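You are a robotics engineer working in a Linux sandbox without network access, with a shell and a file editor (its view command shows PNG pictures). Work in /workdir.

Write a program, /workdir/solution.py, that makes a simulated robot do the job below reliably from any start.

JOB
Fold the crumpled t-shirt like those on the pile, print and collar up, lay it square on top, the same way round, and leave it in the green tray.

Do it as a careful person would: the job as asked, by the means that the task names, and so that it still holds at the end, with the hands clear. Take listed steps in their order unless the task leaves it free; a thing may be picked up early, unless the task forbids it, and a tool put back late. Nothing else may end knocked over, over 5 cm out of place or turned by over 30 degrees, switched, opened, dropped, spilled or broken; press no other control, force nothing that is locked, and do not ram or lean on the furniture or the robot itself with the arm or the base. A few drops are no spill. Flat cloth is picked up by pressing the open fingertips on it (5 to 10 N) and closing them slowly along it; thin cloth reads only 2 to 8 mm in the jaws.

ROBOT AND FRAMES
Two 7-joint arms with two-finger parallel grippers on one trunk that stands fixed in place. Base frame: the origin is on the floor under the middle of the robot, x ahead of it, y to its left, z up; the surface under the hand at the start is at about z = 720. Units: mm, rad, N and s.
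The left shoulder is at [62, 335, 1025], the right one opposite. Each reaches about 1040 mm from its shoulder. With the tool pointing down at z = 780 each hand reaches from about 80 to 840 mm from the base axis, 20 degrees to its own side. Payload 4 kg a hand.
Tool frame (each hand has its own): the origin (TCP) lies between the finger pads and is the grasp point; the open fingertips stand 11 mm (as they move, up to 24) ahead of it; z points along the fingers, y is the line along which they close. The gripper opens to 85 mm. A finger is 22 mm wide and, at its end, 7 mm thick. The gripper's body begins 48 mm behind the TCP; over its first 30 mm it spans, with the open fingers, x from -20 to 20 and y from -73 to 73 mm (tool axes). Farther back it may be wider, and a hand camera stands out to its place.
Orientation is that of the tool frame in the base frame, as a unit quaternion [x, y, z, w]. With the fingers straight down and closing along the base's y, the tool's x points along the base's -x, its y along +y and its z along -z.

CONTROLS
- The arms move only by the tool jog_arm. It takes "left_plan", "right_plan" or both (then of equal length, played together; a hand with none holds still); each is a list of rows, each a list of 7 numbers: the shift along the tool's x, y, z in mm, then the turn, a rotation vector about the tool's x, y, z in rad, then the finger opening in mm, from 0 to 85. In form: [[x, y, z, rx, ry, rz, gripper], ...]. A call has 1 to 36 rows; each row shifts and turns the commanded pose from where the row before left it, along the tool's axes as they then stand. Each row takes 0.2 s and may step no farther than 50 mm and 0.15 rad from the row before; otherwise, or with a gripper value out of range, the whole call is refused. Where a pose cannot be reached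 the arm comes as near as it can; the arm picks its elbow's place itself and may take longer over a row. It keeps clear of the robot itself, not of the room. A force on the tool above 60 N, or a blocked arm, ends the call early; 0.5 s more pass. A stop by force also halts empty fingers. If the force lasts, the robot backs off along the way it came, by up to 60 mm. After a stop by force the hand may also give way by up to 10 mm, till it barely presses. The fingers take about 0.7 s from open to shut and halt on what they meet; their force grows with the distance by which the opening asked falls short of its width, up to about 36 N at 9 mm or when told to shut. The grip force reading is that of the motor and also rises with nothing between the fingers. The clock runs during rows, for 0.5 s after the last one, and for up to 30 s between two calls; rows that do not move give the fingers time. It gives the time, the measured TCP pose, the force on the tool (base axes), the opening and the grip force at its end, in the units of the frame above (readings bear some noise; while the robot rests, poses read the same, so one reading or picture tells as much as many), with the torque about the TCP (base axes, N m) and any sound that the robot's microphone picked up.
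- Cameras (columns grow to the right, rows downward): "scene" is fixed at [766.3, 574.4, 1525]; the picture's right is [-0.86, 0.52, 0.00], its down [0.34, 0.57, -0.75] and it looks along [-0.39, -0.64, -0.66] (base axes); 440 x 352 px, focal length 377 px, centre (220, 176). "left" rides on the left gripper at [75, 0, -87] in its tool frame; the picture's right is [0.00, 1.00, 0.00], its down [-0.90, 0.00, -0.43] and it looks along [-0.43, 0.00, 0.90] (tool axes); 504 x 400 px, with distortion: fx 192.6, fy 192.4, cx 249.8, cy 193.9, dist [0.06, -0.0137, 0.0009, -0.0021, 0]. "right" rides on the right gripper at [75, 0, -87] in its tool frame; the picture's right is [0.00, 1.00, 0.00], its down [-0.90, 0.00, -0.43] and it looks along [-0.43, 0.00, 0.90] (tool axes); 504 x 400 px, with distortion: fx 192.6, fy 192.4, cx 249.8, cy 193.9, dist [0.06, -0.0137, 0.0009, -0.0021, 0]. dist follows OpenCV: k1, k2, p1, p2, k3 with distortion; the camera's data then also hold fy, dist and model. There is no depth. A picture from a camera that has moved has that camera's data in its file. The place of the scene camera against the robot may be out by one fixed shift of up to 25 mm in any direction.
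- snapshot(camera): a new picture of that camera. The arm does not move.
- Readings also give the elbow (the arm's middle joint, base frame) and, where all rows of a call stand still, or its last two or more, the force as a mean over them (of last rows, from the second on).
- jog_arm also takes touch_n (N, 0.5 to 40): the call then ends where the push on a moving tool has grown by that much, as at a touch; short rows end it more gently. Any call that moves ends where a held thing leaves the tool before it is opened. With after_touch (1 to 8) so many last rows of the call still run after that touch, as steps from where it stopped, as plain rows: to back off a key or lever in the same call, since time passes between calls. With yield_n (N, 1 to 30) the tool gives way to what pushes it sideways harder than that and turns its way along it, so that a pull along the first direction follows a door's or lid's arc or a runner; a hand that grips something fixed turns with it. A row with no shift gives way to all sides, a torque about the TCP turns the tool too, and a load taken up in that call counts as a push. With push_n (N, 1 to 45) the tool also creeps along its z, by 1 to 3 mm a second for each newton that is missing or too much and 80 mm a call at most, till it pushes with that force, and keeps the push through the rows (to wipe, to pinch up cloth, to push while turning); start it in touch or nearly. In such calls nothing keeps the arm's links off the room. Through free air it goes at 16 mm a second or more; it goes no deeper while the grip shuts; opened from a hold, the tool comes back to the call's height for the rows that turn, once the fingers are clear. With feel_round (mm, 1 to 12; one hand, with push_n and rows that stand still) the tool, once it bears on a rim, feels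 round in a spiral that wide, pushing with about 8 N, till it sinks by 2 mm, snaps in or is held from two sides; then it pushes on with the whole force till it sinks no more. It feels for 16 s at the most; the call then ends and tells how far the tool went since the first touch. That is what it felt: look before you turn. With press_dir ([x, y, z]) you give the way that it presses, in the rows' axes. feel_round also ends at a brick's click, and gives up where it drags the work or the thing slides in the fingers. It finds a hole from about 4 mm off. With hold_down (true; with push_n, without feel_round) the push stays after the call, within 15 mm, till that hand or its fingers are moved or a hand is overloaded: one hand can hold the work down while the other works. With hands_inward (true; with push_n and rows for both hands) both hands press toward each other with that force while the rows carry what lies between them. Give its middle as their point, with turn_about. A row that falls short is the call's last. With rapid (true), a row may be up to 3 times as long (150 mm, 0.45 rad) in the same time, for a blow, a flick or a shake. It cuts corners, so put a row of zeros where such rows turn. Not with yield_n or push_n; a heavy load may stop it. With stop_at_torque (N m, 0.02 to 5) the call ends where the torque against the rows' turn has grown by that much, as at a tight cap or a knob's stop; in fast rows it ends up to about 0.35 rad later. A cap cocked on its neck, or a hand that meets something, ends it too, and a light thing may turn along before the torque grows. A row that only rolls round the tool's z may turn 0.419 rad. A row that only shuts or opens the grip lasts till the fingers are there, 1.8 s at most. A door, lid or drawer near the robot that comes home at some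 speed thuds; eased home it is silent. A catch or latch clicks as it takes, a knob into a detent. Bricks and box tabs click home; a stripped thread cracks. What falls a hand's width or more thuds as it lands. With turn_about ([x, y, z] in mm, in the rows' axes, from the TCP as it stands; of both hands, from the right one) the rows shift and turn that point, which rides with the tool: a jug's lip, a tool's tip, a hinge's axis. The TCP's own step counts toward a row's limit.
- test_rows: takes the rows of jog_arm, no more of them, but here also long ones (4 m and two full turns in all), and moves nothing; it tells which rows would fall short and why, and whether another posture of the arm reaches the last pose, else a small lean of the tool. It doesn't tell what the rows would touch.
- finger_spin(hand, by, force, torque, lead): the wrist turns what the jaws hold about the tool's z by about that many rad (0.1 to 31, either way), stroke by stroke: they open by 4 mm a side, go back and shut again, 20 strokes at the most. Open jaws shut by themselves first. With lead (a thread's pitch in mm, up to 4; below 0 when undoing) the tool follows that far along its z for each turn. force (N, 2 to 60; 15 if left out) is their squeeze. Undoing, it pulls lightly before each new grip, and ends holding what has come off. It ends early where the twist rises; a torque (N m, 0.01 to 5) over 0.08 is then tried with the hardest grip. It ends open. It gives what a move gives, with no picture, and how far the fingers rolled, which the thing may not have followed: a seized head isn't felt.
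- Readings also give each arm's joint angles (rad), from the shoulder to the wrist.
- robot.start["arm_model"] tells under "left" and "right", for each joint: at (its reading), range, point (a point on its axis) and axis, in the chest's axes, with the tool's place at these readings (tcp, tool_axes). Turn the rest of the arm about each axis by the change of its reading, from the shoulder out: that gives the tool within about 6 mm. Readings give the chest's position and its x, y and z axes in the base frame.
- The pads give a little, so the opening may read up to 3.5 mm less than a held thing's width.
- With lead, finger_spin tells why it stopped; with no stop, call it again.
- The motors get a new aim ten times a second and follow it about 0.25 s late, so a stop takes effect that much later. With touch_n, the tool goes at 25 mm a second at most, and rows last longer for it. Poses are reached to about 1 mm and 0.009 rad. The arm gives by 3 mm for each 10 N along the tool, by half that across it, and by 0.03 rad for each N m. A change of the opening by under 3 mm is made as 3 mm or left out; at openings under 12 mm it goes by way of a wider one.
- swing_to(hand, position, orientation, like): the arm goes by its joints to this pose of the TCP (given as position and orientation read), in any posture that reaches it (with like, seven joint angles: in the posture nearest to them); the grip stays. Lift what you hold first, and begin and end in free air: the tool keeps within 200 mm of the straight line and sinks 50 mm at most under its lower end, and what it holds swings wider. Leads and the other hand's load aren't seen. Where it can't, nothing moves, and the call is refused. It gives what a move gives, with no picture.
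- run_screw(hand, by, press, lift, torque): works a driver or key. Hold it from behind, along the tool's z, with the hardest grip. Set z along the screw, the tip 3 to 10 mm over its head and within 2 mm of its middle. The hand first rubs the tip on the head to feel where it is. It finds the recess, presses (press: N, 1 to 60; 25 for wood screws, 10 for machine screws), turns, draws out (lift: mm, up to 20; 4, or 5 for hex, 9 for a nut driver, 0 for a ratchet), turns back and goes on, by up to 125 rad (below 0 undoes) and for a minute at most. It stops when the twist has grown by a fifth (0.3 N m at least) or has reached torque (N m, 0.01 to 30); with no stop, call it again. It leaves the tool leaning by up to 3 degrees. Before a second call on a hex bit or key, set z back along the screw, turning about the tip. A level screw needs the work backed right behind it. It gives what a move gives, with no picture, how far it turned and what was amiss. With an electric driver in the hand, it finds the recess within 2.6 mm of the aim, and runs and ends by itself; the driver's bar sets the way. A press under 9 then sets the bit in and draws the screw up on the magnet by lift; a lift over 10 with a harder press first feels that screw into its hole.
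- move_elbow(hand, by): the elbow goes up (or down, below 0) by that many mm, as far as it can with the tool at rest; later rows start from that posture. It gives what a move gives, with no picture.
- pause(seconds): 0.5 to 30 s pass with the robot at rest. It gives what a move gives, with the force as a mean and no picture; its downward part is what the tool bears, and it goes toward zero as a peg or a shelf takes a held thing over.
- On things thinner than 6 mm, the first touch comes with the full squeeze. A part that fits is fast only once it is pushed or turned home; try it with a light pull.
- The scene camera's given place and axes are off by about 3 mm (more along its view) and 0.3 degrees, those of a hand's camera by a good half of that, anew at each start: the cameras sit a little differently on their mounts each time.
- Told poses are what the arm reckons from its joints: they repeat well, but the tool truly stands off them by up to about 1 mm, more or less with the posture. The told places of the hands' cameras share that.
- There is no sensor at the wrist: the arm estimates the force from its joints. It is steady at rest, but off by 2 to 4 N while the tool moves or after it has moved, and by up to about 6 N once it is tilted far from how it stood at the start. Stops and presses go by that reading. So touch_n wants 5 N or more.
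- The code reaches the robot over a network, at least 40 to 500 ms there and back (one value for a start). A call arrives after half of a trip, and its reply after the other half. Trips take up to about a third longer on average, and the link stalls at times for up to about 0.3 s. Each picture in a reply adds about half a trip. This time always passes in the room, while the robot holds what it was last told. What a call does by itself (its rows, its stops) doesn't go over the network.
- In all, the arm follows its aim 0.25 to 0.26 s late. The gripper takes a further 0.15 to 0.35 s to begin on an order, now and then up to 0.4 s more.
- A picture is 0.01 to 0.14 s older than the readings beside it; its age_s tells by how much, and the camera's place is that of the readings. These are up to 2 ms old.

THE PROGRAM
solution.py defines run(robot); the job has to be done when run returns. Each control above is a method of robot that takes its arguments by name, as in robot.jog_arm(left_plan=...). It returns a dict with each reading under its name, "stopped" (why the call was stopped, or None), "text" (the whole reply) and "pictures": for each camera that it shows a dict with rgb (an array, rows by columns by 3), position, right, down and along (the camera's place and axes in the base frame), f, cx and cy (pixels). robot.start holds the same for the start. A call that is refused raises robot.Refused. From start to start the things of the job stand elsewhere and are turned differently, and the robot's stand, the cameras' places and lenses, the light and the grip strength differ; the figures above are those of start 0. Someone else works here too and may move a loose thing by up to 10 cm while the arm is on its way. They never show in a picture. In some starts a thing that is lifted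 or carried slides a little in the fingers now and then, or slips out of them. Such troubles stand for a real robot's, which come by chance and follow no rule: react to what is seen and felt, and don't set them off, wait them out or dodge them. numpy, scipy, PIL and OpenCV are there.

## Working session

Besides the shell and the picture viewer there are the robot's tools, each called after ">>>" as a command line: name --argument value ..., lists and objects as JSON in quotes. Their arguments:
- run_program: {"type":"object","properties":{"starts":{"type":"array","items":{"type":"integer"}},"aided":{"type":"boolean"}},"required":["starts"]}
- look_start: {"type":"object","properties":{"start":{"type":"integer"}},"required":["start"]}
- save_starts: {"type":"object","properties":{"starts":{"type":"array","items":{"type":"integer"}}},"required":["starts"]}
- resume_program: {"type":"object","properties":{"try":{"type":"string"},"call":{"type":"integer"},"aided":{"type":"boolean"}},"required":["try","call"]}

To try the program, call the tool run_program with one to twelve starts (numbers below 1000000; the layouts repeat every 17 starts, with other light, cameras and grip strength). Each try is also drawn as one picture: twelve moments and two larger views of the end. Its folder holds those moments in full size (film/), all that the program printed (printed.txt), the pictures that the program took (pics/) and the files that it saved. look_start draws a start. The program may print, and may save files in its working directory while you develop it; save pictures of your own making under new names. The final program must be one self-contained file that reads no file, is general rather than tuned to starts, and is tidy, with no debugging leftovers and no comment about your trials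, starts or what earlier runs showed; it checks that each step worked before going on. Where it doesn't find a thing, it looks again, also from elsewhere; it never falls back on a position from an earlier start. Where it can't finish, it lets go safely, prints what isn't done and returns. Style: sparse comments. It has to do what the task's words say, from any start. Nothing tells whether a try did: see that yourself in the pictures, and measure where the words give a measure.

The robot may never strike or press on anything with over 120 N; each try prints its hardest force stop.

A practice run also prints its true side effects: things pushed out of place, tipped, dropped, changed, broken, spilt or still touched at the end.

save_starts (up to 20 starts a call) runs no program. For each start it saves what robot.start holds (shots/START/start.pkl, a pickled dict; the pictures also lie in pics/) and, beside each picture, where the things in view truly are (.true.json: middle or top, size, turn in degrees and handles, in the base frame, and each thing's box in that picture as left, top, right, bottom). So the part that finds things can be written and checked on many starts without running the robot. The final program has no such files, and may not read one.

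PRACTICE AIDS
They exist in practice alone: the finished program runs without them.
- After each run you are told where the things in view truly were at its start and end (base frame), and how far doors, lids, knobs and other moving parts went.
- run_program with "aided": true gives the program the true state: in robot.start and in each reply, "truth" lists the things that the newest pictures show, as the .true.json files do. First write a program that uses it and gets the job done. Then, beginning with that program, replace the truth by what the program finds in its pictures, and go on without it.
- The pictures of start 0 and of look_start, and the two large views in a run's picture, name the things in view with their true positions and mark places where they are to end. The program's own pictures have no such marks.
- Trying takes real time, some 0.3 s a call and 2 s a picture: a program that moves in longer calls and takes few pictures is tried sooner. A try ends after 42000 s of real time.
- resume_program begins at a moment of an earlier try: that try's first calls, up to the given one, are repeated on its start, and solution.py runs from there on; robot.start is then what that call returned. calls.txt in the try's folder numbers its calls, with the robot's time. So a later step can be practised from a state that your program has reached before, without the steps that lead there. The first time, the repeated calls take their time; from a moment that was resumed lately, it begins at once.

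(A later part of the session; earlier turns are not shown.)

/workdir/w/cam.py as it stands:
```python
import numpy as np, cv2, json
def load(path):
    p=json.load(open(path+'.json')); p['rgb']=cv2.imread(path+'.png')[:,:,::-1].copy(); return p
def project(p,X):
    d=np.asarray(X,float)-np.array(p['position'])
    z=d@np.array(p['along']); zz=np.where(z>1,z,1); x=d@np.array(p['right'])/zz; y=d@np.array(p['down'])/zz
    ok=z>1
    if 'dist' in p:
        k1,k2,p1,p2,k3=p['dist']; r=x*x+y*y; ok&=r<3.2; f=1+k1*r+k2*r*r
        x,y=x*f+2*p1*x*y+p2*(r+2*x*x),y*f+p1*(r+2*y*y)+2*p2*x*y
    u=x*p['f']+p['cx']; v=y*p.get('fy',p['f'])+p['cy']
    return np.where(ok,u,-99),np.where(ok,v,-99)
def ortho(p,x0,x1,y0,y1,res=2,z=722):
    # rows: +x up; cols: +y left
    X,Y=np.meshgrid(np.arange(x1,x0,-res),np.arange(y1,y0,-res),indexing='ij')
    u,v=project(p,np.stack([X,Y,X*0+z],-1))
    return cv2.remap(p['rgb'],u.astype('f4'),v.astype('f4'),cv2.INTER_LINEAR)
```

```bash
cd /workdir; python3 - <<'EOF'
import json,glob,os
for s in range(17):
    fs=glob.glob(f'/workdir/shots/{s}/pics/*.true.json'); T={}
    for f in fs:
        for t in json.load(open(f))['things']: T.setdefault(t['name']+str(round(t.get('centre',[0,0,0])[2]/20) if 'folded' in t['name'] else ''),t)
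    print(s,[(k[:8],t['centre'][:2],t.get('yaw')) for k,t in T.items() if k.startswith(('green','wash')) or k.endswith('38')])
EOF
cat w/mock.py; cat w/mall.sh; nproc; free -g
```

```text
0 [('folded y', [646.0, -452.0], 39.0), ('green tr', [645.0, -444.0], 38.0), ('washing ', [426.0, 208.0], -111.0)]
1 [('washing ', [370.0, 441.0], -100.0), ('folded y', [734.0, -165.0], 80.0), ('green tr', [728.0, -159.0], 79.0)]
2 [('washing ', [427.0, -98.0], -109.0)]
3 [('washing ', [397.0, 549.0], -89.0), ('folded y', [620.0, 205.0], 156.0), ('green tr', [613.0, 201.0], 155.0)]
4 [('washing ', [434.0, 355.0], -108.0), ('folded y', [679.0, -384.0], 17.0), ('green tr', [681.0, -376.0], 16.0)]
5 [('washing ', [444.0, 218.0], -101.0), ('folded y', [699.0, -484.0], -69.0)]
6 [('washing ', [514.0, 388.0], -114.0), ('folded y', [695.0, -354.0], -66.0), ('green tr', [703.0, -355.0], -67.0)]
7 [('washing ', [556.0, 126.0], -86.0), ('folded y', [753.0, -350.0], 57.0), ('green tr', [750.0, -343.0], 56.0)]
8 [('folded y', [545.0, -287.0], -64.0), ('green tr', [553.0, -288.0], -66.0), ('washing ', [433.0, 338.0], -86.0)]
9 [('folded y', [570.0, -415.0], -107.0), ('green tr', [575.0, -421.0], -108.0), ('washing ', [529.0, 173.0], -116.0)]
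10 [('folded y', [539.0, -273.0], -79.0), ('green tr', [546.0, -276.0], -81.0), ('washing ', [502.0, 372.0], -78.0)]
11 [('folded y', [493.0, -169.0], -61.0), ('washing ', [423.0, 495.0], -107.0), ('green tr', [501.0, -169.0], -63.0)]
12 [('washing ', [388.0, 139.0], -93.0), ('folded y', [642.0, -619.0], 149.0), ('green tr', [635.0, -622.0], 148.0)]
13 [('folded y', [654.0, -393.0], -66.0), ('green tr', [661.0, -395.0], -67.0), ('washing ', [650.0, 259.0], -115.0)]
14 [('washing ', [447.0, 343.0], -99.0), ('folded y', [552.0, -376.0], 11.0), ('green tr', [555.0, -369.0], 10.0)]
15 [('washing ', [519.0, 127.0], -111.0)]
16 [('folded y', [610.0, -460.0], -21.0), ('green tr', [616.0, -455.0], -22.0), ('washing ', [493.0, 208.0], -89.0)]
# rough cloth + render mock: python3 w/mock.py LAYOUT...   (log and pictures in /tmp/mock/LAYOUT)
import sys,os,pickle,runpy,shutil,time,traceback; sys.path.insert(0,'/workdir/w')
import cv2, mock0, sv
from kin import *
from cam import project
from scipy.spatial import Delaunay
import scipy.sparse as sp
HALF=np.array([(-192,141),(29,143),(29,176),(86,222),(138,158),(160,119),(194,48),(183,0)],float); PAT=np.vstack([HALF*[1,-1],HALF[-2::-1]])
NEAR=[200,200,200,200,200,250,300,300,250,300,300,200,200,400,200,300,250]; LEFT=[700,900,400,1000,800,650,800,600,750,600,800,1000,600,700,800,600,650]
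def rot(a): return np.array([[np.cos(a),np.sin(a)],[-np.sin(a),np.cos(a)]])
def rect(c,s,a): return c+np.array([[1,1],[1,-1],[-1,-1],[-1,1]])*np.array(s)/2@rot(a)
class Robot(mock0.Robot):
    def __init__(s,n):
        super().__init__(n); T=sv.truth(n+17); s.n=n; s.k=0; g=lambda k:[np.array(T[k]['centre'][:2]),T[k]['size'][:2],np.radians(T[k]['yaw'])]
        s.B,s.G,s.P=g('washing basket'),g('green tray'),g('folded yellow t-shirt1'); s.B0=(s.B[0].copy(),s.B[2]); s.G0=s.G[0].copy(); s.left=LEFT[n]
        pts=[a+(b-a)*t for a,b in zip(PAT,np.roll(PAT,-1,0)) for t in np.arange(0,1,1/np.ceil(np.linalg.norm(b-a)/20))]
        ins=lambda p:cv2.pointPolygonTest(PAT.astype('f4'),(float(p[0]),float(p[1])),True)
        pts+=[p for p in [(x+10*(j%2),y) for j,y in enumerate(np.arange(-216,220,18)) for x in np.arange(-200,200,20)] if ins(p)>11]
        s.U=np.array(pts,float); s.T=np.array([t for t in Delaunay(s.U).simplices if ins(s.U[t].mean(0))>1]); N=len(s.U)
        D=np.linalg.norm(s.U[:,None]-s.U,axis=2); s.D=D; i,j=np.nonzero(np.triu((D>0)&(D<43))); s.i,s.j,s.L=i,j,D[i,j]; s.kk=np.where(s.L<27,1,.012)
        s.M=sp.csr_matrix((np.r_[np.ones(len(i)),-np.ones(len(i))],(np.r_[i,j],np.r_[np.arange(len(i)),np.arange(len(i))])),shape=(N,len(i)))
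        s.X=np.c_[s.B[0]+(s.U*[.33,.42])@rot(s.B[2]),724+np.random.rand(N)*20]; s.V=s.X*0; s.land=np.zeros(N); s.held={}; s.bh=None; s.clock=0; s.cmd={'left':85,'right':85}
    def tip(s,h): p,R,_,_=s.K[h].fk(s.q[h]); return p+24*R[:,2],R
    def floor(s,X): return np.where((np.abs((X[:,:2]-s.P[0])@rot(s.P[2]).T)<[135,160]).all(1),765,721.)
    def step(s,goal,n=10):
        start={h:s.X[s.held[h]].copy() for h in s.held}
        for k in range(n):
            s.clock+=1; X0=s.X; X=X0+s.V*.8; X[:,2]-=1.6; F=s.floor(X0)
            for it in range(20):
                d=X[s.j]-X[s.i]; l=np.linalg.norm(d,axis=1)+1e-6; X=X+.25*(s.M@(d*((l-s.L)/l*np.where(l>s.L,np.maximum(s.kk,.25),s.kk))[:,None]))
                for h,I in s.held.items():
                    a=start[h]+(goal[h]-start[h])*(k+1)/n; X[I]=a
                    v=X-a[0]; r=np.linalg.norm(v,axis=1)+1e-6; X-=v*(np.clip(r-s.D[I[0]]*1.02,0,None)/r)[:,None]
                on=X[:,2]<F; X[on,2]=F[on]; m=(X-X0)[on,:2]; r=np.linalg.norm(m,axis=1,keepdims=True)+1e-9; X[on,:2]-=m*np.minimum(1,.08/r)
            s.land[X[:,2]>F+8]=s.clock; s.V=X-X0; s.X=X
    def jog_arm(s,left_plan=None,right_plan=None,rapid=False,**kw):
        P={h:p for h,p in (('left',left_plan),('right',right_plan)) if p}; n=len(left_plan or right_plan); assert all(len(p)==n<=36 for p in P.values()); t=s.t
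        for k in range(n):
            mock0.Robot.jog_arm(s,**{h+'_plan':[p[k]] for h,p in P.items()},rapid=rapid)
            for h,p in P.items():
                tip,R=s.tip(h); g=p[k][6]
                if g==0 and s.cmd[h]>0:
                    for O in (s.B,s.G):
                        loc=np.abs((tip[:2]-O[0])@rot(O[2]).T)-np.array(O[1])/2
                        if abs(loc.max())<10 and tip[2]<770: s.bh=((O[0]-tip[:2])@rot(np.arctan2(R[1,1],R[0,1])).T,O[2]-np.arctan2(R[1,1],R[0,1]),O,h)
                    if not s.bh and tip[2]<800:
                        r=np.linalg.norm(s.X[:,:2]-tip[:2],axis=1); I=np.argsort(r)[:max(2,(r<15).sum())]
                        if r.min()<18: s.held[h]=I; s.off=getattr(s,'off',{}); s.off[h]=(s.X[I]-tip)*[1,1,0]@R
                if g>0:
                    if h in s.held:
                        if len(s.held)==2 and s.high>1000: s.snap=[s.U[I].mean(0) for I in s.held.values()]
                        del s.held[h]; s.settle=8
                    if s.bh and h==s.bh[3]: s.bh=None
                s.cmd[h]=g
                if s.bh and h==s.bh[3]:
                    a=np.arctan2(R[1,1],R[0,1]); c=tip[:2]+s.bh[0]@rot(a); O=s.bh[2]
                    if np.linalg.norm(s.X[:,:2].mean(0)-O[0])<100: s.X[:,:2]+=c-O[0]
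                    if O is s.G: s.P[0]=s.P[0]+c-O[0]
                    O[0],O[2]=c,a+s.bh[1]
            if s.held or getattr(s,'settle',0)>0:
                s.settle=getattr(s,'settle',0)-1; s.step({h:s.tip(h)[0]+s.off[h]@s.tip(h)[1].T for h in s.held})
            s.high=max(getattr(s,'high',0),s.X[:,2].max()) if s.held else getattr(s,'high',0)*(len(s.held)>0)
            gp=min(np.linalg.norm(a-b) for a in s.chain('left') for b in s.chain('right'))
            s.gp=min(getattr(s,'gp',999),gp)
        s.t=t+.2*n+.7; return s.reply()
    def chain(s,h):
        p,R,P,_=s.K[h].fk(s.q[h]); J=[P[1],P[3],P[5],p-110*R[:,2]]; return [a+(b-a)*t for a,b in zip(J,J[1:]) for t in np.linspace(0,1,6)]
    def reply(s):
        L=super().reply()
        for h in s.K: L[h+'_width']=s.cmd[h] or (3 if h in s.held or s.bh else 0)
        return L
    def snapshot(s,camera):
        s.t+=.3; s.k+=1
        if getattr(s,'snap',None):
            a,b=s.snap; s.snap=None
            if abs(a[0]-b[0])<40 and abs(a[0])>120:
                Y=s.X[:,:2]-s.X[:,:2].mean(0); U=s.U-s.U.mean(0); u,_,vt=np.linalg.svd(U.T@Y); s.X=np.c_[U@(u@vt)+s.X[:,:2].mean(0),np.full(len(U),721.)]; s.V*=0
        if camera=='scene': return {'pictures':{'scene':None}}
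        p,R,_,_=s.K[camera].fk(s.q[camera]); c=dict(s.start['pictures'][camera]); c.update(position=p+R@[75,0,-87],right=R[:,1],down=R@[-.902,0,-.431],along=R@[-.431,0,.902]); im=np.zeros((400,504,3),'u1'); im[:]=(150,75,65)
        def poly(Q,z,col,sub=1):
            Q=np.asarray(Q,float)
            if sub>1: Q=np.array([a+(b-a)*t for a,b in zip(Q,np.roll(Q,-1,0)) for t in np.arange(sub)/sub])
            u,v=project(c,Q if z is None else np.c_[Q,np.full(len(Q),z)])
            if (u!=-99).all(): cv2.fillPoly(im,[(np.c_[u,v]*16).astype('i4')],col,cv2.LINE_8,4)
        for x in range(NEAR[s.n],1200,100):
            for y in np.arange(s.left,-1300,-100): poly(rect(np.array([x+50,y-50]),(101,101),0),720,(170,113,68))
        for o,col,top in ((s.B,(60,110,190),765),(s.G,(50,115,55),780)):
            for z in np.linspace(720,top,8): poly(rect(*o),z,col,6)
        pr=lambda c_,sz,col:poly(rect(s.P[0]+np.array(c_)@rot(s.P[2]),sz,s.P[2]),764,col,3)
        pr((0,0),(172,188),(205,172,65)); pr((0,10),(48,14),(80,80,120)); pr((0,-45),(50,8),(165,145,85)); pr((0,-65),(70,8),(165,145,85))
        X,T=s.X,s.T; nz=np.cross(X[T[:,1]]-X[T[:,0]],X[T[:,2]]-X[T[:,0]])[:,2]
        for k in np.argsort(s.land[T].mean(1)):
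            a,b=s.U[T[k]].mean(0); col=(205,172,65)
            if nz[k]>0 and abs(b)<24 and 96<a<116: col=(80,80,120)
            if nz[k]>0 and abs(b)<34 and 25<a<60: col=(175,150,80)
            poly(X[T[k]]+[0,0,2],None,col)
        F=np.array([(0,400),(0,335),(50,288),(110,275),(172,222),(182,250),(155,305),(165,350),(200,325),(250,325),(250,400)]); cv2.fillPoly(im,[F],(20,15,15)); cv2.fillPoly(im,[F*[-1,1]+[498,0]],(20,15,15))
        c['rgb']=im; cv2.imwrite('%03d_%s.png'%(s.k,camera),im[:,:,::-1]); return {'stopped':None,'text':'','pictures':{camera:c}}
if __name__=='__main__':
    for n in sys.argv[1:]:
        d='/tmp/mock/'+n; shutil.rmtree(d,True); os.makedirs(d); os.chdir(d); np.random.seed(int(n)); r=Robot(int(n)); t=time.time()
        try: runpy.run_path('/workdir/solution.py')['run'](r)
        except Exception: traceback.print_exc()
        loc=(r.X[:,:2]-r.P[0])@rot(r.P[2]).T
        print('layout',n,'sim',round(r.t),'real',round(time.time()-t),'cloth in pile frame',loc.min(0).round(),loc.max(0).round(),'gap',round(r.gp),'basket off',(r.B[0]-r.B0[0]).round(),(r.G[0]-r.G0).round(),'MB',__import__('resource').getrusage(0).ru_maxrss//1024,flush=True)
cd /workdir; export OMP_NUM_THREADS=1 OPENBLAS_NUM_THREADS=1
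echo ${@:-$(seq 0 16)} | tr ' ' '\n' | xargs -P2 -I{} sh -c 'python3 w/mock.py {} > /tmp/mock{}.txt 2>&1'
for n in ${@:-$(seq 0 16)}; do grep -v 'MOCK short' /tmp/mock$n.txt | tail -4; echo "   short: $(grep -c 'MOCK short' /tmp/mock$n.txt)" $(grep -E '^(stage|MOVE|TROUBLE|SWING)' /tmp/mock/$n/log.txt | cut -c1-50 | sed 's/MOVE //' | tr '\n' ',') ; done
2
               total        used        free      shared  buff/cache   available
Mem:               3           0           3           0           0           3
Swap:              0           0           0
```

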